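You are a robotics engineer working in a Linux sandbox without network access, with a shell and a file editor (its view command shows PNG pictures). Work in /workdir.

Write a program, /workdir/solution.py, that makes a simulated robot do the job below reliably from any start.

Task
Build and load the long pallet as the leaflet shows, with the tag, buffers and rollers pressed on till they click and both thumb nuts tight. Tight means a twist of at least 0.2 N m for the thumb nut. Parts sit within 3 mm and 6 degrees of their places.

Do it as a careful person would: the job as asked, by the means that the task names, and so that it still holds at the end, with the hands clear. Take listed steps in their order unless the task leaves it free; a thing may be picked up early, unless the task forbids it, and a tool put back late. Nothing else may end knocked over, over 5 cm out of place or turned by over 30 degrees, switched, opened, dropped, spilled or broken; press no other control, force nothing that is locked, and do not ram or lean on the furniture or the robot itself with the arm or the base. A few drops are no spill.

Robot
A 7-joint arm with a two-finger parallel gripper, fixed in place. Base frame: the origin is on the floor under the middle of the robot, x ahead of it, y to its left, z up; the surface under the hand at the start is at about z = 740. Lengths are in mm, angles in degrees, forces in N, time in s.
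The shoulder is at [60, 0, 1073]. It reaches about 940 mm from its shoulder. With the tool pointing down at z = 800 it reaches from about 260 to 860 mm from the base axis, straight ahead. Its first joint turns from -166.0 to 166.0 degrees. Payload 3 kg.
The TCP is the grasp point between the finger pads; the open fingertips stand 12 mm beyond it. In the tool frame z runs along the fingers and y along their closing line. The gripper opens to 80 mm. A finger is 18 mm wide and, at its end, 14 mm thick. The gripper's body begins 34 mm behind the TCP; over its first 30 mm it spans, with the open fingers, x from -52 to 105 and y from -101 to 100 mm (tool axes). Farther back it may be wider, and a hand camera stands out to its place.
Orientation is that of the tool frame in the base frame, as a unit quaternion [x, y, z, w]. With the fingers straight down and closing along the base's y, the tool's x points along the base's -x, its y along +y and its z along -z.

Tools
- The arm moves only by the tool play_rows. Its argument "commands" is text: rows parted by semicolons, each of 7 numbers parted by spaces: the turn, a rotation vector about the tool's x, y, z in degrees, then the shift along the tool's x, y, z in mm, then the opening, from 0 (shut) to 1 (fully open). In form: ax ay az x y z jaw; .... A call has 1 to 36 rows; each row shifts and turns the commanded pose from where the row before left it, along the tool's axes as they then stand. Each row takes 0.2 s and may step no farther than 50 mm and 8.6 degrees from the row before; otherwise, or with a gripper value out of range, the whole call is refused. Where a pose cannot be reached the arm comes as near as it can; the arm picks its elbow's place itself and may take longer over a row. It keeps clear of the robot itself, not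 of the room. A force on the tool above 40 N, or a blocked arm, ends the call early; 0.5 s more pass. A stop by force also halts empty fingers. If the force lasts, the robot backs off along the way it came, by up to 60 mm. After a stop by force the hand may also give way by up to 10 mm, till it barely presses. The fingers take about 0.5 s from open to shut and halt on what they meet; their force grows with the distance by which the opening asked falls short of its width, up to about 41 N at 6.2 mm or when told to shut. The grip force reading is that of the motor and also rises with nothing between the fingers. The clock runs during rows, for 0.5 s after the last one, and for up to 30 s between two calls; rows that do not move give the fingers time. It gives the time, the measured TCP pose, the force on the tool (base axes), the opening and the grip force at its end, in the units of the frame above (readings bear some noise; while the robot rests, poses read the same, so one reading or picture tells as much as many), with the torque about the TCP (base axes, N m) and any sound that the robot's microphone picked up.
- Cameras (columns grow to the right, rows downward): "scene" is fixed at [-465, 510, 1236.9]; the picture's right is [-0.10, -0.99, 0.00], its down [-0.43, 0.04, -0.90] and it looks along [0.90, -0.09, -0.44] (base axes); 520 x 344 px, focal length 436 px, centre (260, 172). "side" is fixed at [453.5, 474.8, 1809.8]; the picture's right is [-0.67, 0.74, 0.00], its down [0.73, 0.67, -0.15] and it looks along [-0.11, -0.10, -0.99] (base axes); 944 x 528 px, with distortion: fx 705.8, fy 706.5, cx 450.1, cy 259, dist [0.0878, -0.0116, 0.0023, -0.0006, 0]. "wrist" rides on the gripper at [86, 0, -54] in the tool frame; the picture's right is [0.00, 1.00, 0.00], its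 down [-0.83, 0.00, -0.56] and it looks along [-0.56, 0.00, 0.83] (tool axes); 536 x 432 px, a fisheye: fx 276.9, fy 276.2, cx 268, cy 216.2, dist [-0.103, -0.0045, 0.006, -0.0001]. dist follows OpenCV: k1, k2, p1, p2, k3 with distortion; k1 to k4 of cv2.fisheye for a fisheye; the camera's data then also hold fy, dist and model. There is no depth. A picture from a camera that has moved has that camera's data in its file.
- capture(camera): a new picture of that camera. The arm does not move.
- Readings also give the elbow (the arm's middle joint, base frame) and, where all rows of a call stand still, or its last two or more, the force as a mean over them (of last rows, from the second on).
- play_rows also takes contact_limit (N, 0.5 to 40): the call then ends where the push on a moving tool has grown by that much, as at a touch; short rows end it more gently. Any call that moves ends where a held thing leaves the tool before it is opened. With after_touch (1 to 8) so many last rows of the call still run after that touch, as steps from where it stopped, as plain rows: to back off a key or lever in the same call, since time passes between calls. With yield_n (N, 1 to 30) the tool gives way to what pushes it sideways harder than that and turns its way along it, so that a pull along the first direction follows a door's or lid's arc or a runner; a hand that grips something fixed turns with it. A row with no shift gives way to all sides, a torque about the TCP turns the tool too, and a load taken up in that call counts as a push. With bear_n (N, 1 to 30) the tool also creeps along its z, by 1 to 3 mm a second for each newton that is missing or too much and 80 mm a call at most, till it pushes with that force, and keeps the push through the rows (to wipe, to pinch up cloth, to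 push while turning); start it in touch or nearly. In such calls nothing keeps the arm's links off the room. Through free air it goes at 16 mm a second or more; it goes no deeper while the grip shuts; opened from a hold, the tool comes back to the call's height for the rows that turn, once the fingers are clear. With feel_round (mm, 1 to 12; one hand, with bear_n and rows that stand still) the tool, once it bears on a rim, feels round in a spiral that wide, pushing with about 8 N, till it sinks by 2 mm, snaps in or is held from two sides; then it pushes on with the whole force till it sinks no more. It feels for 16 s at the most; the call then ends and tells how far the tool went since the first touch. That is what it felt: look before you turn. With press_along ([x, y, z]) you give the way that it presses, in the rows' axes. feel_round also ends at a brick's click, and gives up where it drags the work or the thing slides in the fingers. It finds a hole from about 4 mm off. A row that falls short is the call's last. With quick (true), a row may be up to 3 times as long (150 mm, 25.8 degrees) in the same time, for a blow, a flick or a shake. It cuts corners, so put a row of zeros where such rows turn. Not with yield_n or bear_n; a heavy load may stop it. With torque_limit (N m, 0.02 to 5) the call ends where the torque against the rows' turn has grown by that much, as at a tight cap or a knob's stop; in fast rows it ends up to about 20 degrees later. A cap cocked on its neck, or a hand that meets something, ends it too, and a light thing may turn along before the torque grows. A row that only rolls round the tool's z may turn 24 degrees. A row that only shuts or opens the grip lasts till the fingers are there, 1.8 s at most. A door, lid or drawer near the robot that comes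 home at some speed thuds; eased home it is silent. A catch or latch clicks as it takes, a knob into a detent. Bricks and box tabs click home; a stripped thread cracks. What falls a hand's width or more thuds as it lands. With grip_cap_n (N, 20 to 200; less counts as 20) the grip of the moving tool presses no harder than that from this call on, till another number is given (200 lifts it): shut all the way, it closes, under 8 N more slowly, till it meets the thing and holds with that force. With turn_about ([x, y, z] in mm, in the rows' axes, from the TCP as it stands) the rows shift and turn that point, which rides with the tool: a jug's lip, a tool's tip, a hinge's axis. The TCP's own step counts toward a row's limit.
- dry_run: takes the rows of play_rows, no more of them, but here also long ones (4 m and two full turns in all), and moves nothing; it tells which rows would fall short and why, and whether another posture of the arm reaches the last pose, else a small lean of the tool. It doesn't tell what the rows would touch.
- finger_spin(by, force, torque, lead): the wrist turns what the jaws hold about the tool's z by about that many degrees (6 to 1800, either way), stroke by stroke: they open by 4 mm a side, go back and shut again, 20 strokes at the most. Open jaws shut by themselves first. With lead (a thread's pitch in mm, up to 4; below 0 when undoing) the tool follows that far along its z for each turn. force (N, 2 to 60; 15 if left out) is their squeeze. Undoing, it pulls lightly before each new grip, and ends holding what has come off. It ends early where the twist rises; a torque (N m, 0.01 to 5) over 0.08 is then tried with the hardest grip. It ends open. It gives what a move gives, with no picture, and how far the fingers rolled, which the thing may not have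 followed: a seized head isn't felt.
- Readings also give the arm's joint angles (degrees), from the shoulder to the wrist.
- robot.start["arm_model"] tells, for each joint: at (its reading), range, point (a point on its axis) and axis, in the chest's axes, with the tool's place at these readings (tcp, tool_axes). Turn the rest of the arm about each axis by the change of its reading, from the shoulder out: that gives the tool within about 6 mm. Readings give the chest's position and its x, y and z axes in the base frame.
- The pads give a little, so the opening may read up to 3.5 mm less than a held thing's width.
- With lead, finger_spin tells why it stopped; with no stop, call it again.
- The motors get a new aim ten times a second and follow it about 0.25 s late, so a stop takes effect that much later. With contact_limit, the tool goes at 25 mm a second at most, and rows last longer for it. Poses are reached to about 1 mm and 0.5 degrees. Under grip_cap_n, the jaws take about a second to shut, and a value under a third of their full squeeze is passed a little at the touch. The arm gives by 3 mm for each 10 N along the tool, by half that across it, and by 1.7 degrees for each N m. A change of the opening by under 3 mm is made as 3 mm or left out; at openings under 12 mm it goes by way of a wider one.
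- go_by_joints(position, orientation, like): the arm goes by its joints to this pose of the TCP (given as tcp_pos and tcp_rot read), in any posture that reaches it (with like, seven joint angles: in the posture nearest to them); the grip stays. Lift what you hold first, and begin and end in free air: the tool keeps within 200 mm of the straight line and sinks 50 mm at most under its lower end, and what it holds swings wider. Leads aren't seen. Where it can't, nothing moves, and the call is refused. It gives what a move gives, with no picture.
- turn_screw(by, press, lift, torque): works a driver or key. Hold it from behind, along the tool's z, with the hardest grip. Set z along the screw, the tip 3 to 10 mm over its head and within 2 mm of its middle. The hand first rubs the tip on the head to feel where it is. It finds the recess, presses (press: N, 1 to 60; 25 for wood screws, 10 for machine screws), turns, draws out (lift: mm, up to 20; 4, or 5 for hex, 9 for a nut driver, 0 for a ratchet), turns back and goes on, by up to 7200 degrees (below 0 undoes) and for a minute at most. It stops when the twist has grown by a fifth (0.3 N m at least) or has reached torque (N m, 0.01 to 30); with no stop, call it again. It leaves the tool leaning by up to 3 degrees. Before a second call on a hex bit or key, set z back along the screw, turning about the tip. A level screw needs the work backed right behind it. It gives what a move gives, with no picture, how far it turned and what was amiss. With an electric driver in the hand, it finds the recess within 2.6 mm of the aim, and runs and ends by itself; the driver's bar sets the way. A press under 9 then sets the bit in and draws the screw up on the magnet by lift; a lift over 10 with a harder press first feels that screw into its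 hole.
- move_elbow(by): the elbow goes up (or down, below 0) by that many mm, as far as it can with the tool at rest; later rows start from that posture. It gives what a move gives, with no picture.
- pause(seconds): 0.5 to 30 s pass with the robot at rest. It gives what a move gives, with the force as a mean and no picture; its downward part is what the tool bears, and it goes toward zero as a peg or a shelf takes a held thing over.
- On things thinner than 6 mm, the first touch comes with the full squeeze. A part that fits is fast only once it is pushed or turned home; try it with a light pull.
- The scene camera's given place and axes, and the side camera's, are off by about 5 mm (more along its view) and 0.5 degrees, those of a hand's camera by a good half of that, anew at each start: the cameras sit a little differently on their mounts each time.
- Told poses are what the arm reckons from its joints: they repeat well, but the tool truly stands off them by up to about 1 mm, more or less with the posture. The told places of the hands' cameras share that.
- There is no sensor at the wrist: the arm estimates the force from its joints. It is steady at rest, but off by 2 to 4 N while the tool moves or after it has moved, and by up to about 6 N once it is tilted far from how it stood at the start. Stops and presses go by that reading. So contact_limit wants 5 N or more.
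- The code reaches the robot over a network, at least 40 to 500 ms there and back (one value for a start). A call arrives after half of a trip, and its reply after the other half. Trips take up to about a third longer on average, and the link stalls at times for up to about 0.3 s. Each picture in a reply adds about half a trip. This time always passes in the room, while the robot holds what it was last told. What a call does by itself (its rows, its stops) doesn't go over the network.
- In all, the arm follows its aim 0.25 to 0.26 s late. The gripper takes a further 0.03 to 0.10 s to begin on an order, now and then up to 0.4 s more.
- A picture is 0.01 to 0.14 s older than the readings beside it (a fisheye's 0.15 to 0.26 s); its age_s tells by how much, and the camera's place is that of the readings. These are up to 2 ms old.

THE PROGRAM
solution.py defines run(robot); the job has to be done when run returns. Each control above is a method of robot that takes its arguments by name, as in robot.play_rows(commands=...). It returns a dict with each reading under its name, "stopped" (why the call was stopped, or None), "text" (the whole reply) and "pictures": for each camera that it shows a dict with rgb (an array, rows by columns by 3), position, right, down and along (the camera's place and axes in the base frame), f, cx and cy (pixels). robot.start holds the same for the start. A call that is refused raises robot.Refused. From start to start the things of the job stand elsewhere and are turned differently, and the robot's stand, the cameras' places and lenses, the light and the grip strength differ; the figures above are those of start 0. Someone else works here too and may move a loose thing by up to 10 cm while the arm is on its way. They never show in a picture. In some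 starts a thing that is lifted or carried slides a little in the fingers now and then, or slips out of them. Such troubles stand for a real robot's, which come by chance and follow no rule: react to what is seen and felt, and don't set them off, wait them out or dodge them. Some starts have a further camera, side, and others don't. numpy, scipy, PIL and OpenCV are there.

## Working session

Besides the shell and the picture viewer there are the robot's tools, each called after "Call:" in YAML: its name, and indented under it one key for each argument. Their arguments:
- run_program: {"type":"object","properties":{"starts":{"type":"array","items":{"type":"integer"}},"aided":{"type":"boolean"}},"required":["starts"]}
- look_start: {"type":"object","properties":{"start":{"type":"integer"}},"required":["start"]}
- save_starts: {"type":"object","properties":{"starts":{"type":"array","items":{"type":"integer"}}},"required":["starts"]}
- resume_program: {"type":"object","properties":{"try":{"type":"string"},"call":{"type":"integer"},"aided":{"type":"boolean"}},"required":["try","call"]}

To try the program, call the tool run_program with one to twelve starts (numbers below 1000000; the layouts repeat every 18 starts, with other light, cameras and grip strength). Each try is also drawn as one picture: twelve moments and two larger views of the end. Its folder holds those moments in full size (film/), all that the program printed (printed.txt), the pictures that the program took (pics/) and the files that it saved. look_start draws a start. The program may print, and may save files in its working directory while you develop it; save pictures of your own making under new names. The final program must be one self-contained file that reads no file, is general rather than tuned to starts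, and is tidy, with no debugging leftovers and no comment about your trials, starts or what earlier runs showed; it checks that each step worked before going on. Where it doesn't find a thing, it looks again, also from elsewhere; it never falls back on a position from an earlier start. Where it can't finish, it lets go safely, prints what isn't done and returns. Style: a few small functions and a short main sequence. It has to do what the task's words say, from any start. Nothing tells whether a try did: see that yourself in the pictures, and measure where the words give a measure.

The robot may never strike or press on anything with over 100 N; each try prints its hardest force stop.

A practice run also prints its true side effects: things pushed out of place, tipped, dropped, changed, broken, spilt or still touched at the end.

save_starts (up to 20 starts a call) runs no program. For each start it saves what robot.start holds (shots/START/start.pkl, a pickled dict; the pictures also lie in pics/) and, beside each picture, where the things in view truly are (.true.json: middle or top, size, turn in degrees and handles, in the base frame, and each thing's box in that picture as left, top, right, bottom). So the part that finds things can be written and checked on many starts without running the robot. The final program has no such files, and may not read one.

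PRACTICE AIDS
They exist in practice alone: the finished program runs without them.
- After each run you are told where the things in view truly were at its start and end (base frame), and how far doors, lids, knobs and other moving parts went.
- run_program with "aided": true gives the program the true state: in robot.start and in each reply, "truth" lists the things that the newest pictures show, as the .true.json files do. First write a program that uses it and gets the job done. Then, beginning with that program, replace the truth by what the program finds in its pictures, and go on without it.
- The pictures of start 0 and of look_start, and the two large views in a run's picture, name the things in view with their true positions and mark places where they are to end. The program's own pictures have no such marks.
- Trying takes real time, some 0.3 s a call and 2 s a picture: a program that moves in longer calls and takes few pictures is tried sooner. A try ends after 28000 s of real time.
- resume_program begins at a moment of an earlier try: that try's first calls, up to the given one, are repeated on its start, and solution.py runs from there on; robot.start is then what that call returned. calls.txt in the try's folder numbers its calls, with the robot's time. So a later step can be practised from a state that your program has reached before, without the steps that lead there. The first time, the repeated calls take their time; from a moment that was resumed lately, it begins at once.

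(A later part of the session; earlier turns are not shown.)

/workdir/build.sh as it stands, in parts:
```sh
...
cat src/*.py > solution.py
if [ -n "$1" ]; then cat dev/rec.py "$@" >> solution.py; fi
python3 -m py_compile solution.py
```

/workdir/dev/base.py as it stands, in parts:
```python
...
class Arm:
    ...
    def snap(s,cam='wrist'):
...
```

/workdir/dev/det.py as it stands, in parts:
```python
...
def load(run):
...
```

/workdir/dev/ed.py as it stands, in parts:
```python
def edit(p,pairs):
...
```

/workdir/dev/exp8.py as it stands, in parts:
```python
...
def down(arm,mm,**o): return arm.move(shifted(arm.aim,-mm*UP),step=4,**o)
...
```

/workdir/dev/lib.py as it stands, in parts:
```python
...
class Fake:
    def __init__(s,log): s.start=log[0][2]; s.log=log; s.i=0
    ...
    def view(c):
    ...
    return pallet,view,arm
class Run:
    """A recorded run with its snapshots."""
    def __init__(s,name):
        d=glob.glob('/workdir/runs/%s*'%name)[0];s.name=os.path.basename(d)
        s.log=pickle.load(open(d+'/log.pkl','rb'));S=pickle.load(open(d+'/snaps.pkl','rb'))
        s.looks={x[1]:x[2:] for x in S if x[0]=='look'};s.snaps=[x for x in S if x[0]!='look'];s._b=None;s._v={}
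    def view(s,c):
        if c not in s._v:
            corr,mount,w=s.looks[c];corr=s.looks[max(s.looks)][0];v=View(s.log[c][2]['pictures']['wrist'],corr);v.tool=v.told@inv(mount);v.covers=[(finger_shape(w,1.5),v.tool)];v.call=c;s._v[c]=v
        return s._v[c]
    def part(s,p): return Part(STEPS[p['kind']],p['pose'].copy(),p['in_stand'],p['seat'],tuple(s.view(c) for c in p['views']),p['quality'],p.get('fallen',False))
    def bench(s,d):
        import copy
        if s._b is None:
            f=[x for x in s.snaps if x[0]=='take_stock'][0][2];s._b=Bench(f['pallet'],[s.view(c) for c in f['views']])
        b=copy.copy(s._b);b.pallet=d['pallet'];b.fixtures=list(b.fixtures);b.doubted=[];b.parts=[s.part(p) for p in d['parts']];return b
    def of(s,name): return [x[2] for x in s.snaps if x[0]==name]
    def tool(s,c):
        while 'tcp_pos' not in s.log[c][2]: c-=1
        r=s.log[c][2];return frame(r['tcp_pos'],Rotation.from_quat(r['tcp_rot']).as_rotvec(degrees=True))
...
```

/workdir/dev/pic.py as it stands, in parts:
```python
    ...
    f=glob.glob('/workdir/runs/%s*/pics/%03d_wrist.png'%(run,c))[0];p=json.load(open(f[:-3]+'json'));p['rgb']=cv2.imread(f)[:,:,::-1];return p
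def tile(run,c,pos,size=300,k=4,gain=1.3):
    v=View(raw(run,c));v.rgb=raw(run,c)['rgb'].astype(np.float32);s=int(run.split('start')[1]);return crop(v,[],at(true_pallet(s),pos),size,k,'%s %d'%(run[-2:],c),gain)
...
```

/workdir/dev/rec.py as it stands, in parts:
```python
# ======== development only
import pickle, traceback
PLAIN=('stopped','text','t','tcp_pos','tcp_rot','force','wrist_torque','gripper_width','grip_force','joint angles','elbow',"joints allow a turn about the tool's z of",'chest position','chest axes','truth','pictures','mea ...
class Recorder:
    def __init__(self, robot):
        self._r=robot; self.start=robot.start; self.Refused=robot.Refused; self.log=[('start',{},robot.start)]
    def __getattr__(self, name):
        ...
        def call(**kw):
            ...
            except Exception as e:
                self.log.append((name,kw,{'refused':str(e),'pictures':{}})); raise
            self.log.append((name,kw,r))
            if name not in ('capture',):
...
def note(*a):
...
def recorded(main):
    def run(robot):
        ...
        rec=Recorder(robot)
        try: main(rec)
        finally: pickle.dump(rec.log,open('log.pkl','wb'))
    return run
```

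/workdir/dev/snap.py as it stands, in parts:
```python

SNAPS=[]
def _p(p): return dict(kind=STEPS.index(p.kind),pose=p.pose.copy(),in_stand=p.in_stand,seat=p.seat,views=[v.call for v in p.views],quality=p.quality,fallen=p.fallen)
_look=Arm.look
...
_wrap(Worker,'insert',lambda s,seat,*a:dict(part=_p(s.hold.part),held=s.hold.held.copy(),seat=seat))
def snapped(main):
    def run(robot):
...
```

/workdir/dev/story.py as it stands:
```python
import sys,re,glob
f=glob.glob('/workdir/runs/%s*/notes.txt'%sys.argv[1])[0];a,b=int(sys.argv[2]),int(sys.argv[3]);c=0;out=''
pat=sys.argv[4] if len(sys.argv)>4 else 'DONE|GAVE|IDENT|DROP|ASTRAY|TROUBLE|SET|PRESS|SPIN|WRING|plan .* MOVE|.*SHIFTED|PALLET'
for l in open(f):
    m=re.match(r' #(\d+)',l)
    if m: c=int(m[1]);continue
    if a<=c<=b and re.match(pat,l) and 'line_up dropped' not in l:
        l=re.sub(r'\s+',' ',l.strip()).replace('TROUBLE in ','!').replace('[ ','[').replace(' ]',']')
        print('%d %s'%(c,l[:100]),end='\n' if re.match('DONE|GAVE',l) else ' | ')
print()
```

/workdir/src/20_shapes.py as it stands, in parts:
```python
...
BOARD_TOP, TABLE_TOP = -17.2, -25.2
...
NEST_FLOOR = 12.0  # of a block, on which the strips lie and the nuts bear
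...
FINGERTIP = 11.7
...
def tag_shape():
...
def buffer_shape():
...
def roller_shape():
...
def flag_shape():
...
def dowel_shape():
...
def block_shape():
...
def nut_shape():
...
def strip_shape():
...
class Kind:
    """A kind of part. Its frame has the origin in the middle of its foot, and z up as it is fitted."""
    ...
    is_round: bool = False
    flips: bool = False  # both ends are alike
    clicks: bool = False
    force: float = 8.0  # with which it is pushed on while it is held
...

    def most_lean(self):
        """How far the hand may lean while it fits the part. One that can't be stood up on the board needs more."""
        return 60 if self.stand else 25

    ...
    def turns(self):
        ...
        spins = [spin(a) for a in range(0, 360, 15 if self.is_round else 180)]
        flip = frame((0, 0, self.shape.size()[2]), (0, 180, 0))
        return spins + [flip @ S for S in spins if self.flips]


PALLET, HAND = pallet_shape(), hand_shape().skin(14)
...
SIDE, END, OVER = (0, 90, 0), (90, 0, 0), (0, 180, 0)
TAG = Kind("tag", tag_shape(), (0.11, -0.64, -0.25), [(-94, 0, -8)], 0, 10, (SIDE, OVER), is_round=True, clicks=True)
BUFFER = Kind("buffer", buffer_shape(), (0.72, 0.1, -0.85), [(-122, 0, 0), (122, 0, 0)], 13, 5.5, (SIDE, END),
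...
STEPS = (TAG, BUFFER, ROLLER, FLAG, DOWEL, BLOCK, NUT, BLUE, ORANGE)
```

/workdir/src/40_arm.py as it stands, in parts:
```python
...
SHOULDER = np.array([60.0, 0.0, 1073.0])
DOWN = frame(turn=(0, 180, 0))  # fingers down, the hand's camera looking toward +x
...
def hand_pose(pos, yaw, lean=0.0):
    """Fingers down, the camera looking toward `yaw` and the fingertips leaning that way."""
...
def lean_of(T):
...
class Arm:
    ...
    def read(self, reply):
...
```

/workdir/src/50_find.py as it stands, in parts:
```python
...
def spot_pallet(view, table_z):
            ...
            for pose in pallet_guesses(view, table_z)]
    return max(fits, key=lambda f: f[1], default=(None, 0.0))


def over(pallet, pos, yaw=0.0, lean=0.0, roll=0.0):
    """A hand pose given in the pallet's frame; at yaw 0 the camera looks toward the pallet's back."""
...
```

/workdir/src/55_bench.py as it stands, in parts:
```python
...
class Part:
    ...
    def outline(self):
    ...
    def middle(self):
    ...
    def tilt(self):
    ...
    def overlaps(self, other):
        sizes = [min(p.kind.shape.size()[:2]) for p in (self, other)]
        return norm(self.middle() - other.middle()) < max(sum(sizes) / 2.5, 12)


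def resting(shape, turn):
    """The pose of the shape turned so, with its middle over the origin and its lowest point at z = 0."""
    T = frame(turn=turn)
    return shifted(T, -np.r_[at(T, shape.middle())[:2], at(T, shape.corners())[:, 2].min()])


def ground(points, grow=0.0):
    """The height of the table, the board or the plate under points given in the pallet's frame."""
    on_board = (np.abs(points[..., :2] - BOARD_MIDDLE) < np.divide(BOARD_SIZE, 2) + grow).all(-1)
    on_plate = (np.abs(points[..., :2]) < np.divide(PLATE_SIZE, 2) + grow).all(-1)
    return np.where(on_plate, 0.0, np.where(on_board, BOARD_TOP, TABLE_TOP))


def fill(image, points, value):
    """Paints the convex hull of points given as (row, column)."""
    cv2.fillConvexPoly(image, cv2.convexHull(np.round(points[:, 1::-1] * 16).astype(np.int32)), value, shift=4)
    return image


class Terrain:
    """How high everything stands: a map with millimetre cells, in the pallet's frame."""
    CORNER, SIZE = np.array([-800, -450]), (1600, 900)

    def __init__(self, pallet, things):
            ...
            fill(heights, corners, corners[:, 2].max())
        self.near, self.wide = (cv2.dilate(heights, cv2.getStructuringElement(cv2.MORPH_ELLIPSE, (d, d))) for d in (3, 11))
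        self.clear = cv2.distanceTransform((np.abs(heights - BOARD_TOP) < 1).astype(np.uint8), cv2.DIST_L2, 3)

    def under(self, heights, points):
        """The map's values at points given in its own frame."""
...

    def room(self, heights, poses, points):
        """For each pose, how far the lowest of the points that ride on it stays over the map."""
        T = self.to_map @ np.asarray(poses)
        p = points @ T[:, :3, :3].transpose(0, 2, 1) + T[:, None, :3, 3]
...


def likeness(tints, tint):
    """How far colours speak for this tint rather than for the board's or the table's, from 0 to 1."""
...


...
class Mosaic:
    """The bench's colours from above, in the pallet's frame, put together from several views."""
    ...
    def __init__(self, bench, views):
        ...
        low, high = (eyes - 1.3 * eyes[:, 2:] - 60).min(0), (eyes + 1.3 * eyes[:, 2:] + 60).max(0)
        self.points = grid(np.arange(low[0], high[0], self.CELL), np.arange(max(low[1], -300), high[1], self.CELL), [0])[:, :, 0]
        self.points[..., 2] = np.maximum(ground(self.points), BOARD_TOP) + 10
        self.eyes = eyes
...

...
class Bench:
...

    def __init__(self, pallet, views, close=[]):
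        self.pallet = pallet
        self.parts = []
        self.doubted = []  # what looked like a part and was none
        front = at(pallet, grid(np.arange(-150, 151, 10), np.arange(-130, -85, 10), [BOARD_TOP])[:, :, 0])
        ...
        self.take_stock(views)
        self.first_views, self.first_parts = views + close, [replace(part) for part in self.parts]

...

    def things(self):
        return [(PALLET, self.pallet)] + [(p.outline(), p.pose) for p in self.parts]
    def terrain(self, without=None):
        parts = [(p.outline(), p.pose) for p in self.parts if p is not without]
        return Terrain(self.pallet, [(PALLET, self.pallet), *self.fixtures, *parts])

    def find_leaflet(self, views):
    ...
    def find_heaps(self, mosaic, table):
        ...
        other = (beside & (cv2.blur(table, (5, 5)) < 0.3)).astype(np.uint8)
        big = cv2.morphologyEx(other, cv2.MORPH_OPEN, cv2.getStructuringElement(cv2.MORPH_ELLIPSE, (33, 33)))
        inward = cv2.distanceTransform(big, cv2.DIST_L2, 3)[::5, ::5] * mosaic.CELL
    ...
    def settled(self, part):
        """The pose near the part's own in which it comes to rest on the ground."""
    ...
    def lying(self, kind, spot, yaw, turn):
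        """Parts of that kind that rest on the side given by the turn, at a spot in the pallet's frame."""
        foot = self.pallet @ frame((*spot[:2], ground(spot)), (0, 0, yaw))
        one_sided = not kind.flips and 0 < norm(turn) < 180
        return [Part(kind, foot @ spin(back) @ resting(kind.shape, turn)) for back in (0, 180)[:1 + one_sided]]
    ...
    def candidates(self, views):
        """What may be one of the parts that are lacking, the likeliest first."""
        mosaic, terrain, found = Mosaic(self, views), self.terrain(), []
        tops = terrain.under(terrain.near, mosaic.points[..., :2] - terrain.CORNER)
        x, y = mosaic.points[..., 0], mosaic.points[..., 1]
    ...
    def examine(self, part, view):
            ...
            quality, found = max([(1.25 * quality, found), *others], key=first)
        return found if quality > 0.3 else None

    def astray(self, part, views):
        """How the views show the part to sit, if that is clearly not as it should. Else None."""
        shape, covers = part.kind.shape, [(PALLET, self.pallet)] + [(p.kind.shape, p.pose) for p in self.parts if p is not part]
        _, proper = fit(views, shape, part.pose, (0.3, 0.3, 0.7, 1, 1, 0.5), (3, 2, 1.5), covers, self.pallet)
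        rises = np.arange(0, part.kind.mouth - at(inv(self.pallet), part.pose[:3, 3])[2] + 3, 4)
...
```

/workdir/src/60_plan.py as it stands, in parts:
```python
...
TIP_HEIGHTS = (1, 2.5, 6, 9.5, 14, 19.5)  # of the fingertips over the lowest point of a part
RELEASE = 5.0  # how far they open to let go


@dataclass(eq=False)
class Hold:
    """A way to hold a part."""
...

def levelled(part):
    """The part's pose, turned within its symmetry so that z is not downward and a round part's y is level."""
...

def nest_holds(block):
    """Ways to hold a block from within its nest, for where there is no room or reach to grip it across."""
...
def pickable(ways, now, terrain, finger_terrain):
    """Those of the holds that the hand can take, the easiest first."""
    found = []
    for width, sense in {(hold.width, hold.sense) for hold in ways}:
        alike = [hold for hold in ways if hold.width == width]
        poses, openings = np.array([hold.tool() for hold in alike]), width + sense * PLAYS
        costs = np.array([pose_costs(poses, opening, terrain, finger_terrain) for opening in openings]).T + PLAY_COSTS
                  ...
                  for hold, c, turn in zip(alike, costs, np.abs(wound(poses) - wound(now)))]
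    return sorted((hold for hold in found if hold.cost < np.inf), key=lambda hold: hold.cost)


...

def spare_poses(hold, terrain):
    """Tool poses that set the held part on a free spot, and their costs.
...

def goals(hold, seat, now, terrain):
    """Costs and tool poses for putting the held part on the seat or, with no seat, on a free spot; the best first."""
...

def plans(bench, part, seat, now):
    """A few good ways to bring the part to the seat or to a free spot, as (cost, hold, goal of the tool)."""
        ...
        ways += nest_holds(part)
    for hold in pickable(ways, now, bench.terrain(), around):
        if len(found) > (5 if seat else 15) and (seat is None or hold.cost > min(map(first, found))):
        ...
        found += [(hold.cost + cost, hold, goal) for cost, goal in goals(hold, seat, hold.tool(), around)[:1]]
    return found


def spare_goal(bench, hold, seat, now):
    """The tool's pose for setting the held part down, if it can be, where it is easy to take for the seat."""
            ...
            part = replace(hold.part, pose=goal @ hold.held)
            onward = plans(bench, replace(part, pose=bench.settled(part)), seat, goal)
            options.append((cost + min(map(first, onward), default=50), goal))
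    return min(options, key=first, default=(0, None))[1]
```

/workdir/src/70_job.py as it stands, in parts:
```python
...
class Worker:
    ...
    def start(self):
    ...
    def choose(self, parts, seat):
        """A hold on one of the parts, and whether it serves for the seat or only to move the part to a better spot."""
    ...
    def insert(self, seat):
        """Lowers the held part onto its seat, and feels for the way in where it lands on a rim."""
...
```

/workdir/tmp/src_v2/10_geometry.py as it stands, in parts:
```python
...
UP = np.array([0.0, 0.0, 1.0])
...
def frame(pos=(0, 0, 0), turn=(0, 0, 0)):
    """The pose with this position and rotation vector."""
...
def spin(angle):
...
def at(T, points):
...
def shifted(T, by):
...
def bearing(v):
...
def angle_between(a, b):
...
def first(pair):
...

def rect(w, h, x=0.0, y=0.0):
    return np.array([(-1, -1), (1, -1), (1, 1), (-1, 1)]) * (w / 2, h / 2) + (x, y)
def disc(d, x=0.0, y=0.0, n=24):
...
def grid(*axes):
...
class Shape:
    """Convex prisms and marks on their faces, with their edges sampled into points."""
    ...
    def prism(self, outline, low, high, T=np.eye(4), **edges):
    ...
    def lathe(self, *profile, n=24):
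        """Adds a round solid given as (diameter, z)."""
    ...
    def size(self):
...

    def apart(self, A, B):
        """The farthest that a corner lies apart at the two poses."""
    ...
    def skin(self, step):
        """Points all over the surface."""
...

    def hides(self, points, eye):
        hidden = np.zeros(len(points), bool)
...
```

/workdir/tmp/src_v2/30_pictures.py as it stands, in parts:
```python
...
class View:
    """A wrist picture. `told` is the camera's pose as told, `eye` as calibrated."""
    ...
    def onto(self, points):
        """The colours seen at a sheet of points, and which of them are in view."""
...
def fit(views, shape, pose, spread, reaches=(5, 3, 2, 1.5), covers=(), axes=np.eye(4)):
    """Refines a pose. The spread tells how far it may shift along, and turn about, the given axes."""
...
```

```bash
cd /workdir; python3 - <<'E'
s=open('dev/lib.py').read()
a=s.index('class Run:')
s=s[:a]+'''def pickles(f):
    out=[]
    with open(f,'rb') as h:
        while True:
            try: out.append(pickle.load(h))
            except Exception: return out
_PICS={}
def raw(run,c):
    if run not in _PICS:
        d=glob.glob('/workdir/runs/%s*'%run)[0]
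        caps=[int(l.split()[0]) for l in open(d+'/calls.txt') if l.strip().endswith('capture')]
        fs=sorted(glob.glob(d+'/pics/*_wrist.png'),key=lambda f:int(os.path.basename(f).split('_')[0]))
        _PICS[run]=dict(zip([0]+caps,fs))
    f=_PICS[run][c];p=json.load(open(f[:-3]+'json'));p['rgb']=cv2.imread(f)[:,:,::-1];return p
'''+s[a:]
s=s.replace('''        s.log=pickle.load(open(d+'/log.pkl','rb'));S=pickle.load(open(d+'/snaps.pkl','rb'))
''','''        if os.path.exists(d+'/log.pk'): s.log=pickles(d+'/log.pk');S=pickles(d+'/snaps.pk')
        else: s.log=pickle.load(open(d+('/slim.pkl' if os.path.exists(d+'/slim.pkl') else '/log.pkl'),'rb'));S=pickle.load(open(d+'/snaps.pkl','rb'))
        s.start=int(s.name.split('start')[1])
''').replace("View(s.log[c][2]['pictures']['wrist'],corr)","View(raw(s.name,c),corr)")
s=s.replace('''    def tool(s,c):''','''    def true(s,c,name=''):
        """Things in view at that call, in the true pallet frame of the start."""
        for k in range(c,max(c-4,0),-1):
            o=[t for t in s.log[k][2].get('truth') or [] if name in t['name']]
            if o: return o
        return []
    def tool(s,c):''')
open('dev/lib.py','w').write(s)
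p=open('dev/pic.py').read()
a=p.index('def raw');b=p.index('def tile')
open('dev/pic.py','w').write(p[:a]+p[b:])
r=open('dev/rec.py').read()
r=r.replace("self.log=[('start',{},robot.start)]","self.log=[];self.keep('start',{},robot.start)\n    def keep(self,name,kw,r):\n        self.log.append(name);self.t=r.get('t',getattr(self,'t',0))\n        with open('log.pk','ab') as f: pickle.dump((name,kw,{k:v for k,v in r.items() if k!='pictures'}),f)")
r=r.replace("self.log.append((name,kw,{'refused':str(e),'pictures':{}})); raise","self.keep(name,kw,{'refused':str(e)}); raise").replace("self.log.append((name,kw,r))","self.keep(name,kw,r)\n            if self.t>LIMIT: raise SystemError('robot time is up')")
r=r.replace("""        try: main(rec)
        finally: pickle.dump(rec.log,open('log.pkl','wb'))""","""        try: main(rec)
        finally:
            import resource;note('MEMORY',resource.getrusage(0).ru_maxrss>>10,'cpu',int(resource.getrusage(0).ru_utime))""").replace("import pickle, traceback","import pickle, traceback\nLIMIT=2600")
open('dev/rec.py','w').write(r)
n=open('dev/snap.py').read()
n=n.replace("SNAPS=[]\n","""class _Snaps(list):
    def append(s,x):
        s[:]=[x]
        with open('snaps.pk','ab') as f: pickle.dump(x,f)
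SNAPS=_Snaps()
""")
n=n[:n.index('def snapped')]+"def snapped(main): return main\n"
open('dev/snap.py','w').write(n)
E
rm runs/018_start{57,58,64,66,71}/log.pkl
python3 dev/pic.py '018_start57:294,296,301:(175,-41,-8)' '018_start57:229:(139,87,-8)' '018_start66:659,661:(-3,26,25)' '018_start58:73,75:(-94,0,3)' '018_start58:77:(-94,0,3)' '018_start67:73,75:(152,-36,-8)' '018_start67:125:(304,-46,-8)'
```

```text
(no output)
```

View /workdir/tmp/a.png

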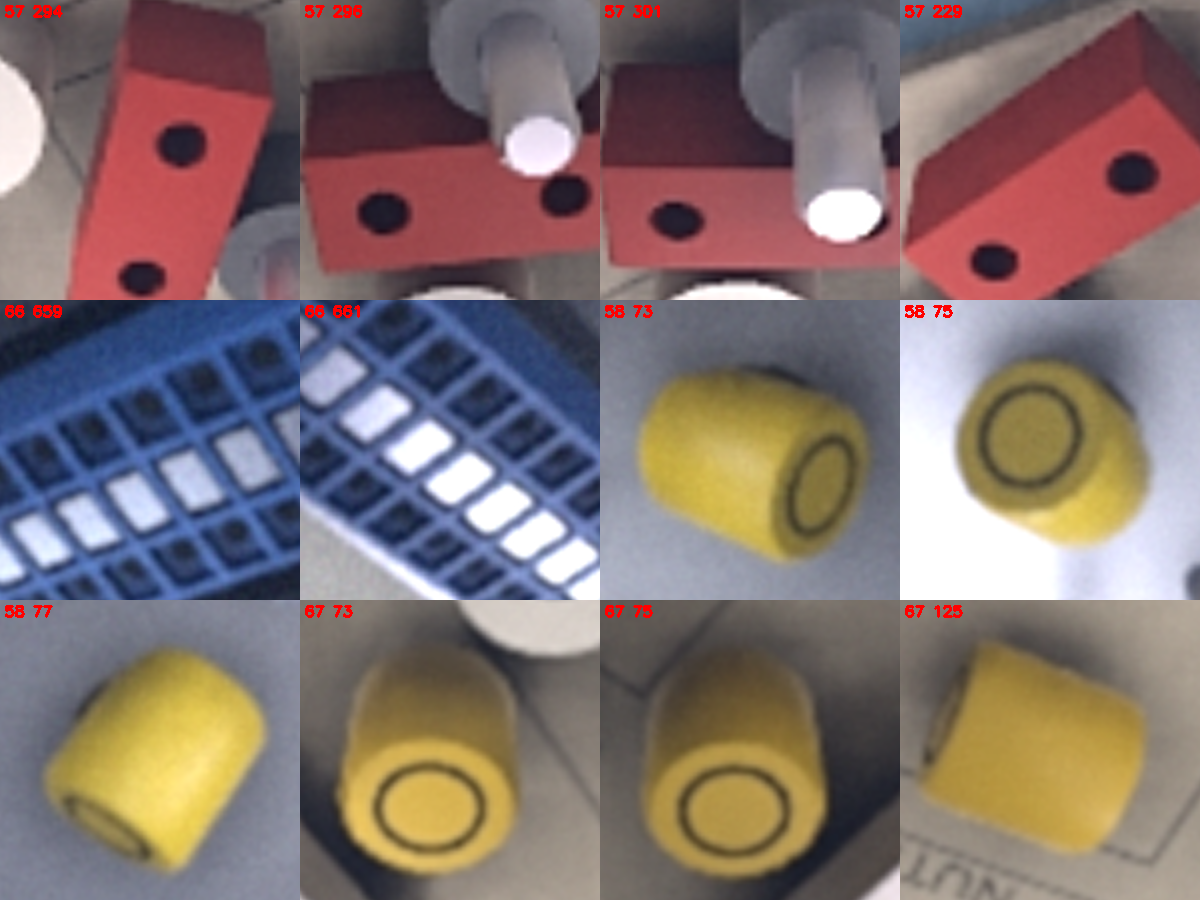

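```bash
cd /workdir
cat > tmp/q.py <<'E'
import sys; sys.path.insert(0,'/workdir/dev')
from lib import *
for s in (66,71):
  r=Run('018_start%d'%s)
  for i,(n,k,x) in enumerate(r.log):
    if n=='finger_spin': print(i,{a:b for a,b in x.items() if a not in ('text','truth','tcp_rot','elbow','chest position','chest axes','joint angles','force','tcp_pos',"joints allow a turn about the tool's z of",'wrist_torque','grip_force')},[(t['centre'][2]) for t in r.true(i,'nut')])
E
python3 tmp/q.py | cut -c1-260; cat dev/ed.py dev/nospin.py
```

```text
543 {'stopped': None, 't': 1076.5, 'mean force': [-0.9, -1.83, 0.58], 'gripper_width': 38.6, 'fingers rolled': 1070.0, 'strokes': 7} [756.0, 789.0]
551 {'stopped': None, 't': 1232.4, 'mean force': [-1.33, -0.94, 1.55], 'gripper_width': 39.9, 'fingers rolled': 1070.0, 'strokes': 7} [756.0, 786.0]
556 {'stopped': None, 't': 1313.9, 'mean force': [-0.67, -1.24, 2.38], 'gripper_width': 39.7, 'fingers rolled': 771.0, 'strokes': 9} [756.0, 785.0]
590 {'stopped': None, 't': 1426.2, 'mean force': [-0.09, -1.43, 2.43], 'gripper_width': 39.7, 'fingers rolled': 1080.0, 'strokes': 7} [789.0, 785.0]
598 {'stopped': None, 't': 1500.7, 'mean force': [0.81, -0.8, 1.92], 'gripper_width': 38.6, 'fingers rolled': 1080.0, 'strokes': 7} [785.0, 785.0]
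606 {'stopped': None, 't': 1579.0, 'mean force': [-1.26, -0.51, 1.14], 'gripper_width': 38.6, 'fingers rolled': 779.0, 'strokes': 7} [785.0, 785.0]
505 {'stopped': None, 't': 898.5, 'mean force': [-2.0, 1.19, 0.09], 'gripper_width': 39.5, 'fingers rolled': 1060.0, 'strokes': 7} [789.0, 748.0]
510 {'stopped': None, 't': 968.3, 'mean force': [-1.35, 1.71, 1.52], 'gripper_width': 39.6, 'fingers rolled': 1060.0, 'strokes': 7} [786.0, 748.0]
515 {'stopped': 'the twist at the wrist rose to the torque asked for', 't': 1112.5, 'mean force': [0.35, 1.27, 2.13], 'gripper_width': 39.5, 'fingers rolled': 454.0, 'strokes': 8} [785.0, 748.0]
552 {'stopped': None, 't': 1224.7, 'mean force': [-1.01, 0.77, -0.07], 'gripper_width': 39.6, 'fingers rolled': 1070.0, 'strokes': 7} [785.0, 789.0]
560 {'stopped': None, 't': 1297.8, 'mean force': [-1.34, 0.4, 1.91], 'gripper_width': 40.1, 'fingers rolled': 1070.0, 'strokes': 7} [785.0, 786.0]
565 {'stopped': 'the twist at the wrist rose to the torque asked for', 't': 1379.7, 'mean force': [-0.64, -0.34, 1.11], 'gripper_width': 39.7, 'fingers rolled': 715.0, 'strokes': 10} [785.0, 785.0]
def edit(p,pairs):
    p='/workdir/'+p;s=open(p).read()
    for a,b in pairs:
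        if isinstance(a,tuple):
            i=s.index(a[0]);j=s.index(a[1],i) if a[1] else len(s);s=s[:i]+b+s[j:]
        else:
            assert a in s,a;s=s.replace(a,b)
    open(p,'w').write(s)
def tighten(worker,nut): pass
run=snapped(recorded(run))
```

```bash
cd /workdir; mkdir -p tmp/src_v3; cp src/*.py tmp/src_v3/; cat > tmp/e1.py <<'E'
import sys; sys.path.insert(0,'/workdir/dev')
from ed import edit
edit('src/10_geometry.py',[
('''    def apart(self, A, B):''','''    def flip(self):
        """The turn that stands it on its head in the same place."""
        return frame(self.middle(), (0, 180, 0)) @ frame(-self.middle())

    def apart(self, A, B):'''),
('''    def hides(self, points, eye):''','''    def contains(self, points):
        return np.any([(points @ normals.T < offsets).all(1) for normals, offsets, _ in self.solids], axis=0)

    def hides(self, points, eye):'''),
])
edit('src/20_shapes.py',[
('''    flips: bool = False  # both ends are alike
''','''    even: bool = False  # its outline is the same either way up
    pattern: bool = False  # its top has a pattern and its foot has none
    flips: bool = False  # it may be fitted either way up
'''),
('''        flip = frame((0, 0, self.shape.size()[2]), (0, 180, 0))
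        return spins + [flip @ S for S in spins if self.flips]''','''        return spins + [self.shape.flip() @ S for S in spins if self.flips]'''),
(('TAG = Kind(','STEPS ='),'''TAG = Kind("tag", tag_shape(), (0.11, -0.64, -0.25), [(-94, 0, -8)], 0, 10, (SIDE,),
           is_round=True, even=True, pattern=True, clicks=True)
BUFFER = Kind("buffer", buffer_shape(), (0.72, 0.1, -0.85), [(-122, 0, 0), (122, 0, 0)], 13, 5.5, (SIDE, END),
              even=True, clicks=True, force=22)
ROLLER = Kind("roller", roller_shape(), (-0.03, 0.06, 0.1), [(x, y, 2) for y in (50, -50) for x in (-114, 114)], 18, 3,
              (SIDE,), is_round=True, even=True, clicks=True, force=22)
FLAG = Kind("flag", flag_shape(), (-0.08, 0.2, -0.7), [(-40, -60, 0)], 9, 14, (END, SIDE),
            stand=Shape().prism(rect(26, 12), 0, 9))
DOWEL = Kind("dowel", dowel_shape(), (-0.04, 0.12, -0.45), [(-62, 29, -10), (-62, -29, -10)], 0, 18, (SIDE,),
             is_round=True, even=True, flips=True, stand=Shape().lathe((18, 0), (18, 15)))
BLOCK = Kind("nest block", block_shape(), (-0.08, 0.22, -0.9), [(0, 29, 0), (0, -29, 0)], 24.3, 2.5)
NUT = Kind("thumb nut", nut_shape(), (0.13, -0.38, -0.4), [(62, 29, 20.5), (62, -29, 20.5)], 24.3, 7.5,
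           (SIDE, OVER, (0, 50, 0)), is_round=True, waist=6)
BLUE = Kind("blue strip", strip_shape(), (-0.33, 0.45, -0.7), [(0, 29, NEST_FLOOR)], 16, 7.5, even=True, pattern=True)
ORANGE = replace(BLUE, name="orange strip", tint=(0.38, -0.19, -0.55), seats=[(0, -29, NEST_FLOOR)])
'''),
])
edit('src/55_bench.py',[
('''        return norm(self.middle() - other.middle()) < max(sum(sizes) / 2.5, 12)
''','''        return norm(self.middle() - other.middle()) < max(sum(sizes) / 2.5, 12)

    def within(self, other):
        """Whether much of it lies where the other part is."""
        core = 0.7 * at(self.pose, self.kind.shape.edges[:, :3]) + 0.3 * self.middle()
        return other.outline().contains(at(inv(other.pose), core)).mean() > 0.4

    def turned_over(self):
        return replace(self, pose=self.pose @ self.kind.shape.flip())

    def patterned(self, view):
        """Above 0 if the view shows a pattern on its top, below 0 if it shows the top to be blank."""
        length, width, height = self.kind.shape.size()
        patch = grid(np.linspace(-0.3, 0.3, 21) * length, np.linspace(-0.3, 0.3, 21) * width, [height])[:, :, 0]
        rgb, shown = view.onto(at(self.pose, patch))
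        facing = np.cos(np.radians(angle_between(self.pose[:3, 2], view.eye[:3, 3] - at(self.pose, patch[10, 10]))))
        return max(facing - 0.3, 0) * (np.log(rgb[shown].sum(1) + 30).std() - 0.07) if shown.mean() > 0.5 else 0

    def oriented(self, views, believed):
        """The part, or the same turned over: as the pattern on its top shows or else as it was believed to point."""
        def evidence(part):
            return self.kind.pattern * sum(map(part.patterned, views)) + 0.005 * part.pose[:3, 2] @ believed
        return max([self, self.turned_over()], key=evidence) if self.kind.even else self
'''),
('''        self.near, self.wide = (cv2.dilate(heights, cv2.getStructuringElement(cv2.MORPH_ELLIPSE, (d, d))) for d in (3, 11))
''','''        self.near, self.wide = cv2.dilate(heights, blob(3)), cv2.dilate(heights, blob(11))
'''),
('''class Terrain:''','''def blob(size):
    return cv2.getStructuringElement(cv2.MORPH_ELLIPSE, (size, size))


class Terrain:'''),
("cv2.getStructuringElement(cv2.MORPH_ELLIPSE, (33, 33))","blob(33)"),
(('''        T = self.to_map @ np.asarray(poses)''','''def likeness'''),'''        placed = (at(self.to_map @ pose, points) for pose in poses)
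        return np.array([(p[:, 2] - self.under(heights, p)).min() for p in placed])


'''),
('''        self.points = grid(np.arange(low[0], high[0], self.CELL), np.arange(max(low[1], -300), high[1], self.CELL), [0])[:, :, 0]
''','''        across, along = np.arange(low[0], high[0], self.CELL), np.arange(max(low[1], -300), high[1], self.CELL)
        self.points = grid(across, along, [0])[:, :, 0]
'''),
('''    def __init__(self, pallet, views, close=[]):''','''    def __init__(self, pallet, views, close=()):'''),
('''        self.doubted = []  # what''','''        self.stands = []  # (shape, pose) of the holders that have been emptied
        self.doubted = []  # what'''),
("views + close,","[*views, *close],"),
('''        return Terrain(self.pallet, [(PALLET, self.pallet), *self.fixtures, *parts])
''','''        return Terrain(self.pallet, [(PALLET, self.pallet), *self.fixtures, *self.stands, *parts])

    def relocate(self, views):
        """Follows the pallet, with what sits on it, in case it has been pushed."""
        seated = [p for p in self.parts if p.seat]
        covers = [(p.kind.shape, p.pose) for p in seated]
        pallet, _ = max((fit(views, PALLET, self.pallet @ frame((x, y, 0)), (8, 8, 0.01, 0.01, 0.01, 3),
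                             (12, 9, 6, 4, 3, 2, 1.5), covers) for x, y in [(0, 0), *disc(20, n=6)]), key=second)
        if PALLET.apart(pallet, self.pallet) > 1.5:
            for part in seated:
                part.pose = pallet @ inv(self.pallet) @ part.pose
            self.pallet = pallet
'''),
("one_sided = not kind.flips and","one_sided = not kind.even and"),
('''        mosaic, terrain, found = Mosaic(self, views), self.terrain(), []
''','''        mosaic, terrain, found = Mosaic(self, views), Terrain(self.pallet, self.things() + self.fixtures), []
'''),
('''        return found if quality > 0.3 else None
''','''        return found.oriented([view], part.pose[:3, 2]) if quality > 0.3 else None
'''),
('''        shape, covers = part.kind.shape, [(PALLET, self.pallet)] + [(p.kind.shape, p.pose) for p in self.parts if p is not part]
''','''        shape, covers = part.kind.shape, self.things(without=part)
'''),
(('''    def things(self):''','''    def relocate'''),'''    def things(self, without=None):
        return [(PALLET, self.pallet)] + [(p.outline(), p.pose) for p in self.parts if p is not without]

    def terrain(self, without=None):
        return Terrain(self.pallet, self.things(without) + self.fixtures + self.stands)

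'''),
("key=lambda f: f[1]","key=second"),
])
edit('src/10_geometry.py',[('''def rect(w''','''def second(pair):
    return pair[1]


def rect(w''')])
edit('src/50_find.py',[("key=lambda f: f[1]","key=second")])
edit('src/60_plan.py',[
('''RELEASE = 5.0  # how far they open to let go
''','''RELEASE = 5.0  # how far they open to let go
LEANS = np.array([hand_pose((0, 0, 0), 0, lean) for lean in range(-50, 51, 5)])  # with which a part may be set down
'''),
(('def levelled(part)','def nest_holds'),'''def grip_frames(part, for_seat):
    """Poses fixed in the part whose y is a line that the fingers may close on, and the height of its waist in each."""
    kind, level = part.kind, (part.turned_over() if part.kind.flips and part.pose[2, 2] < 0 else part).pose
    if kind.is_round:
        level = level @ spin(bearing(level[2, :2]))
    frames = [(level @ spin(azimuth), kind.waist) for azimuth in range(0, 360, 15 if kind.is_round else 90)]
    ends = [level @ spin(azimuth) @ frame(kind.shape.middle(), END) for azimuth in range(0, 360, 90)]
    end = max(ends, key=lambda pose: pose[2, 2])
    return frames if for_seat else frames + [(end, 0), (end @ spin(180), 0)]


def grasp_for(core, pitch, floors):
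    """The tool's pose on the middle of a line of points in a part, but with the fingertips over the floors.

    Also tells how many of the points then lie between the pads.
    """
    grasp = frame(core.mean(0), (0, pitch, 0)) @ DOWN
    for up, height in floors * 2:
        grasp[:3, 3] += up * max(0, height - (at(grasp, [(-9, 0, FINGERTIP), (9, 0, FINGERTIP)]) @ up).min())
    x, _, z = at(inv(grasp), core).T
    return grasp, np.sum((np.abs(x) < 8.5) & (-7 < z) & (z < 10.5))


def holds(part, for_seat):
    """All ways to hold the part, to fit it or just to set it down."""
    kind = part.kind
    for pose, waist in grip_frames(part, for_seat):
        corners, up = at(inv(pose) @ part.pose, kind.shape.corners()), pose[2, :3] * (1, 0, 1)
        (length, width, _), foot, top = np.ptp(corners, axis=0).round(), corners[:, 2].min(), corners[:, 2].max()
        if width > 50 or norm(up) < 0.92:
            continue
        up, upright = up / norm(up), bearing(up[[2, 0]])
        span = 8 * int((length / 72 if for_seat else length / 16 - 1.5) * (length > 50))
        for pitch, offset in product(np.arange(-60, 61, 5) + 5 * round(upright / 5), range(-span, span + 1, 8)):
            if for_seat and abs(pitch) > kind.most_lean():
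                continue
            core, last = np.outer(np.arange(foot + waist + 0.5, top), UP) + (offset, 0, 0), None
            floor = (UP, foot + (kind.tip if for_seat else 2.5))
            if abs(pitch) > 110:
                floor = (np.sign(np.sin(np.radians(pitch))) * np.eye(3)[0], 2.5 - length / 2)
            for height in TIP_HEIGHTS[int(np.ptp(corners @ up) > 12):]:
                floors = [(up, (corners @ up).min() + height)] + [floor] * int(for_seat or not 75 < abs(pitch) <= 110)
                grasp, bite = grasp_for(core, pitch, floors)
                if bite >= 5 and not np.array_equal(grasp, last):
                    cost = max(10 - bite, 0) / 2 + abs(offset) / 12 + max(18 - length, 0) / 4 * (not kind.is_round)
                    yield Hold(part, inv(pose @ grasp) @ part.pose, width, cost, grazes=height < 2)
                last = grasp


'''),
('''    """Those of the holds that the hand can take, the easiest first."""''','''    """Those of the holds that the hand can take, with what that costs."""'''),
('''        alike = [hold for hold in ways if hold.width == width]
''','''        alike = [hold for hold in ways if (hold.width, hold.sense) == (width, sense)]
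'''),
('''    return sorted((hold for hold in found if hold.cost < np.inf), key=lambda hold: hold.cost)
''','''    return [hold for hold in found if hold.cost < np.inf]
'''),
(('def spare_poses','def goals'),'''def rest_costs(hold):
    """For each of the LEANS, how bad it is to set the held part down so. Upright is best and upside down worst."""
    kind, up = hold.part.kind, (LEANS @ hold.held)[:, 2, :3]
    sideways = norm(up[:, :2], axis=1) if kind.is_round else np.abs(up[:, :2]).max(1)
    askew = np.degrees(np.arccos(np.maximum(np.abs(up[:, 2]), sideways).clip(max=1)))
    side = np.where(sideways > np.abs(up[:, 2]), 1, 2 * (up[:, 2] < 0) * (not kind.flips))
    if kind.stand:
        costs = np.where(askew < np.choose(side, (5, 28, 0)), askew / 2, np.inf)
    else:
        costs = np.where(askew < 28, askew / 2 + 20 * side, np.inf)
    return costs + (lean_of(LEANS) / 20) ** 2


def spare_poses(hold, terrain):
    """Tool poses that set the held part on a free spot, and their costs."""
    shape, costs = hold.part.kind.shape, rest_costs(hold)
    spots = grid(np.arange(-320, 321, 20), np.arange(-150, 31, 15), [BOARD_TOP]).reshape(-1, 3)
    spots = spots[norm((at(terrain.pallet, spots) - SHOULDER)[:, :2], axis=1) < 770]
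    all_poses, all_costs = np.zeros((0, 4, 4)), np.zeros(0)
    for k, yaw in product(np.argsort(costs)[:3], range(0, 360, 30)):
        if costs[k] < np.inf:
            tool = spin(yaw) @ LEANS[k]
            points = at(tool @ hold.held, np.vstack([shape.edges[::5, :3], shape.corners()]))
            tool[:3, 3] = -np.r_[at(tool @ hold.held, shape.middle())[:2], points[:, 2].min()]
            clear = terrain.under(terrain.clear, spots[:, None, :2] + points[:, :2] + tool[:2, 3] - terrain.CORNER)
            clear = clear.min(1)
            poses = terrain.pallet @ np.array([shifted(tool, spot) for spot in spots[clear > 8]]).reshape(-1, 4, 4)
            way = norm(poses[:, :3, 3] - hold.part.middle(), axis=1)
            all_poses = np.vstack([all_poses, poses])
            all_costs = np.r_[all_costs, costs[k] + np.maximum(30 - clear[clear > 8], 0) / 5 + way / 100]
    best = np.argsort(all_costs)[:600]
    return all_poses[best], all_costs[best]


'''),
(('''    for hold in pickable(ways, now''','''    return found


def spare_goal'''),'''    bounds = [(hold.cost + (0 if seat else rest_costs(hold).min()), hold)
              for hold in pickable(ways, now, bench.terrain(), around)]
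    for bound, hold in sorted(bounds, key=first):
        if len(found) > (5 if seat and bound > min(map(first, found), default=0) else 15):
            break
        found += [(hold.cost + cost, hold, goal) for cost, goal in goals(hold, seat, hold.tool(), around)[:1]]
'''),
('''            onward = plans(bench, replace(part, pose=bench.settled(part)), seat, goal)
            options.append((cost + min(map(first, onward), default=50), goal))
''','''            part.pose = bench.settled(part)
            onward = [c for c, _, _ in plans(bench, part, seat, goal)]
            onward = onward or [c + 15 for c, _, _ in plans(bench, part, None, goal)]
            options.append((cost + min(onward, default=100), goal))
'''),
])
E
python3 tmp/e1.py && cat > dev/noway.py <<'E'
import sys; sys.path.insert(0,'/workdir/dev')
from lib import *
r=Run(os.environ.get('RUN','018_start71'));N=int(sys.argv[1]);rng=np.random.default_rng(int(os.environ.get('SEED',1)))
def stage(kind):
    d=[d for d in r.of('choose') if STEPS[d['parts'][d['idx'][0]]['kind']] is kind][-1];b=r.bench(d)
    b.parts.remove(b.parts[d['idx'][0]]);return b,d['seat']
def scatter(b,kind,rests):
    T=b.terrain()
    while True:
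        spot=np.r_[rng.uniform(-170,170),rng.uniform(-110,100),0];rest=rests[rng.integers(len(rests))]
        P=b.pallet@frame(spot,(0,0,rng.uniform(0,360)))@resting(kind.shape,rest);pts=kind.shape.skin(3)
        P=shifted(P,-T.room(T.near,[P],pts)[0]*UP);q=at(T.to_map@P,pts);low=q[q[:,2]<q[:,2].min()+.6]
        if (low[:,2]-T.under(T.near,low)<1).mean()>.8: return Part(kind,P,fallen=True),rest
def chain(b,p,seat,verbose=False):
    now=over(b.pallet,(0,0,100));s=''
    for rep in range(5):
        b.parts.append(p);P=plans(b,p,seat,now)
        if P: b.parts.remove(p);return s+'S%.0f'%min(map(first,P)),True
        P=plans(b,p,None,now);b.parts.remove(p)
        if not P: return s+'NOWAY',False
        c,h,g=min(P,key=first);g=spare_goal(b,h,seat,h.tool())
        if g is None: return s+'NOSPOT',False
        q=Part(p.kind,g@h.held);up=q.pose[2,:3]
        if p.kind.is_round and abs(up[2])<.707: d=up*(1,1,0)
        else: d=np.eye(3)[abs(up).argmax()]*np.sign(up[abs(up).argmax()])
        w=q.pose[:3,:3]@d;ax=np.cross(w,UP);q.pose=frame(q.middle(),ax/(norm(ax)+1e-9)*angle_between(w,UP))@frame(-q.middle())@q.pose
        q.pose=b.settled(q);s+='M%d(%.0f,l%d/%d)'%(q.tilt(),c,lean_of(h.tool()),lean_of(g));p=q
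    return s+'LOOP',False
if __name__=='__main__':
  for k in sys.argv[2:]:
    kind=STEPS[int(k)];b,seat=stage(kind);t=time.time();out=[]
    rests=[(0,0,0),SIDE,END,OVER] if not kind.stand else [SIDE,END] if kind is DOWEL else [END]
    if kind in (BLOCK,BLUE): rests=[(0,0,0),OVER,END]
    for i in range(N):
        p,rest=scatter(b,kind,rests);s,ok=chain(b,p,seat);out.append(ok)
        if not ok or i<5: print('  ',kind.name,at(inv(b.pallet),p.middle()).round(),rest,s,flush=True)
    print(kind.name,sum(out),'/',N,'%.0fs'%(time.time()-t),flush=True)
E
(timeout 560 python3 dev/noway.py 14 0 1 2 3 > tmp/n1.txt 2>&1 &  timeout 560 python3 dev/noway.py 12 4 6 7 5 > tmp/n2.txt 2>&1; wait); cat tmp/n1.txt tmp/n2.txt
```

```text
   tag [ 4. 90. -7.] (0, 0, 0) S3
   tag [-64. -21.  10.] (0, 0, 0) S0
   tag [-31.   5.  10.] (0, 0, 0) S0
   tag [ 13. -41.  10.] (0, 0, 0) S0
   tag [-67. -15.  10.] (0, 180, 0) M90(40,l39/45)M89(20,l0/0)M89(20,l0/0)M89(20,l0/0)M89(20,l0/0)LOOP
   dowel [  4.  90. -13.] (0, 90, 0) NOWAY
   dowel [-64. -21.   4.] (0, 90, 0) M89(1,l0/0)M89(0,l0/0)M89(0,l0/0)M89(0,l0/0)M89(0,l0/0)LOOP
```

```bash
cd /workdir; cat > tmp/q.py <<'E'
import sys; sys.argv=['',1]; sys.path.insert(0,'/workdir/dev')
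from noway import *
for kind in (TAG,DOWEL,FLAG,NUT,ROLLER):
  b,seat=stage(kind);now=over(b.pallet,(0,0,100))
  for yaw in (0,90,180,270):
    p=b.lying(kind,np.array([0,-120,0]),yaw,END if kind is FLAG else SIDE)[0];b.parts.append(p)
    t=time.time();H=list(holds(p,bool(kind.stand)));t1=time.time();K=pickable(H,now,b.terrain(),b.terrain(without=p));t2=time.time()
    P=plans(b,p,seat if kind.stand else None,now);t3=time.time()
    s=''
    if P: c,h,g=min(P,key=first);s='cost %.1f lean %d/%d tilt %d'%(c,lean_of(h.tool()),lean_of(g),replace(p,pose=g@h.held).tilt())
    print(kind.name,yaw,len(H),len(K),'maxlean',max([int(lean_of(h.tool())) for h in K],default=-1),len(P),'%.1f %.1f %.1f'%(t1-t,t2-t1,t3-t2),s);b.parts.remove(p)
E
python3 tmp/q.py
```

```text
tag 0 452 159 maxlean 60 16 0.1 0.2 4.5 cost 20.1 lean 0/0 tilt 89
tag 90 452 161 maxlean 54 16 0.1 0.2 4.1 cost 20.1 lean 0/0 tilt 90
tag 180 452 160 maxlean 60 16 0.1 0.2 4.8 cost 20.1 lean 0/0 tilt 90
tag 270 452 161 maxlean 54 16 0.1 0.2 4.8 cost 19.7 lean 54/29 tilt 5
dowel 0 0 0 maxlean -1 0 0.0 0.1 0.1 
dowel 90 0 0 maxlean -1 0 0.0 0.1 0.1 
dowel 180 0 0 maxlean -1 0 0.0 0.1 0.1 
dowel 270 0 0 maxlean -1 0 0.0 0.1 0.1 
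flag 0 0 0 maxlean -1 0 0.0 0.1 0.1 
flag 90 0 0 maxlean -1 0 0.0 0.1 0.1 
flag 180 0 0 maxlean -1 0 0.0 0.1 0.1 
flag 270 0 0 maxlean -1 0 0.0 0.1 0.1 
thumb nut 0 610 199 maxlean 60 16 0.1 0.2 5.3 cost 20.0 lean 0/0 tilt 89
thumb nut 90 610 211 maxlean 54 16 0.1 0.2 4.7 cost 20.0 lean 0/0 tilt 90
thumb nut 180 610 203 maxlean 60 16 0.1 0.2 4.2 cost 20.0 lean 0/0 tilt 90
thumb nut 270 610 187 maxlean 59 16 0.1 0.2 6.5 cost 20.0 lean 0/0 tilt 89
roller 0 450 192 maxlean 60 16 0.1 0.2 3.9 cost 20.0 lean 0/0 tilt 89
roller 90 450 201 maxlean 54 16 0.1 0.2 4.0 cost 20.0 lean 0/0 tilt 90
roller 180 450 194 maxlean 60 16 0.1 0.2 4.1 cost 20.0 lean 0/0 tilt 90
roller 270 450 195 maxlean 54 16 0.1 0.2 4.2 cost 20.0 lean 0/0 tilt 89
```

```bash
cd /workdir; cat > tmp/e2.py <<'E'
import sys; sys.path.insert(0,'/workdir/dev')
from ed import edit
edit('src/20_shapes.py',[("return 60 if self.stand else 25","return 70 if self.stand else 25")])
edit('src/60_plan.py',[
('''# with which a part may be set down
''','''# with which a part may be set down
HAND_FEET = np.array([at(T, HAND)[:, 2].min() for T in LEANS])
'''),
(('def grasp_for','def holds'),'''def grasp_for(core, pitch, floors):
    """The tool's pose on the middle of some lines of points in a part, but with the fingertips over the floors.

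    Also tells how many points of a line then lie between the pads.
    """
    grasp = frame(core.mean((0, 1)), (0, pitch, 0)) @ DOWN
    for up, height in floors * 2:
        grasp[:3, 3] += up * max(0, height - (at(grasp, [(-9, 0, FINGERTIP), (9, 0, FINGERTIP)]) @ up).min())
    x, _, z = at(inv(grasp), core).T
    return grasp, np.sum((np.abs(x) < 9) & (-7 < z) & (z < FINGERTIP - 0.3), axis=0).max()


'''),
('''            core, last = np.outer(np.arange(foot + waist + 0.5, top), UP) + (offset, 0, 0), None
''','''            lines = offset + np.array([-1.5, 1.5]) * (not kind.is_round)
            core, last = grid(lines, [0], np.arange(foot + waist + 0.5, top))[:, 0], None
'''),
('''        costs = np.where(askew < 28, askew / 2 + 20 * side, np.inf)
    return costs + (lean_of(LEANS) / 20) ** 2
''','''        costs = np.where(askew < 28, askew / 2 + 40 * side, np.inf)
    foot = (up @ kind.shape.corners().T).min(1) + (LEANS @ hold.held)[:, 2, 3]
    return np.where(HAND_FEET > foot + 3, costs + (lean_of(LEANS) / 20) ** 2, np.inf)
'''),
("np.argsort(all_costs)[:600]","np.argsort(all_costs)[:400]"),
(('def plans(','    return found\n\n\ndef spare_goal'),'''def ranked_holds(bench, part, seat, now):
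    """The holds that the hand can take, each with the least that a plan with it costs; the best first."""
    ways = list(holds(part, seat is not None))
    if part.kind is BLOCK and seat is None and part.tilt() < 25:
        ways += nest_holds(part)
    ways = pickable(ways, now, bench.terrain(), bench.terrain(without=part))
    bounds = [(hold.cost + (0 if seat else rest_costs(hold).min()), hold) for hold in ways]
    return sorted((pair for pair in bounds if pair[0] < np.inf), key=first)


def plans(bench, part, seat, now):
    """A few good ways to bring the part to the seat or to a free spot, as (cost, hold, goal of the tool)."""
    around, found = bench.terrain(without=part), []
    for bound, hold in ranked_holds(bench, part, seat, now):
        if len(found) > 5 and (seat is None or bound > min(map(first, found))):
            break
        found += [(hold.cost + cost, hold, goal) for cost, goal in goals(hold, seat, hold.tool(), around)[:1]]
'''),
("[c + 15 for c, _, _ in plans(bench, part, None, goal)]","[c + 30 for c, _ in ranked_holds(bench, part, None, goal)]"),
("default=100","default=200"),
])
E
python3 tmp/e2.py; python3 tmp/q.py
```

```text
tag 0 474 179 maxlean 60 6 0.1 0.2 1.3 cost 21.9 lean 39/35 tilt 14
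tag 90 474 180 maxlean 54 6 0.1 0.2 1.4 cost 22.0 lean 35/34 tilt 20
tag 180 474 180 maxlean 60 6 0.1 0.2 1.4 cost 21.3 lean 40/34 tilt 15
tag 270 474 180 maxlean 54 6 0.1 0.2 1.4 cost 20.3 lean 44/34 tilt 10
dowel 0 54 6 maxlean 29 0 0.0 0.1 0.2 
dowel 90 54 12 maxlean 54 3 0.0 0.1 0.2 cost 23.8 lean 54/34 tilt 0
dowel 180 54 6 maxlean 29 0 0.0 0.1 0.2 
dowel 270 54 12 maxlean 54 3 0.0 0.1 0.2 cost 23.8 lean 54/34 tilt 0
flag 0 18 12 maxlean 54 7 0.0 0.1 0.1 cost 26.3 lean 54/35 tilt 0
flag 90 18 7 maxlean 34 3 0.0 0.1 0.1 cost 35.6 lean 29/59 tilt 0
flag 180 18 4 maxlean 30 1 0.0 0.1 0.1 cost 44.5 lean 20/69 tilt 0
flag 270 18 6 maxlean 35 2 0.0 0.1 0.1 cost 41.3 lean 25/64 tilt 0
thumb nut 0 652 223 maxlean 60 6 0.1 0.3 1.6 cost 22.8 lean 34/45 tilt 9
thumb nut 90 652 229 maxlean 59 6 0.1 0.2 1.7 cost 30.1 lean 15/49 tilt 25
thumb nut 180 652 225 maxlean 60 6 0.1 0.2 1.7 cost 32.3 lean 24/50 tilt 19
thumb nut 270 652 209 maxlean 59 6 0.1 0.2 1.6 cost 21.4 lean 34/45 tilt 9
roller 0 500 226 maxlean 60 6 0.1 0.2 1.2 cost 22.4 lean 29/45 tilt 14
roller 90 500 235 maxlean 55 6 0.1 0.2 1.3 cost 22.4 lean 30/34 tilt 25
roller 180 500 228 maxlean 60 6 0.1 0.2 1.3 cost 22.8 lean 40/34 tilt 15
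roller 270 500 229 maxlean 55 6 0.1 0.2 1.3 cost 21.1 lean 54/29 tilt 5
```

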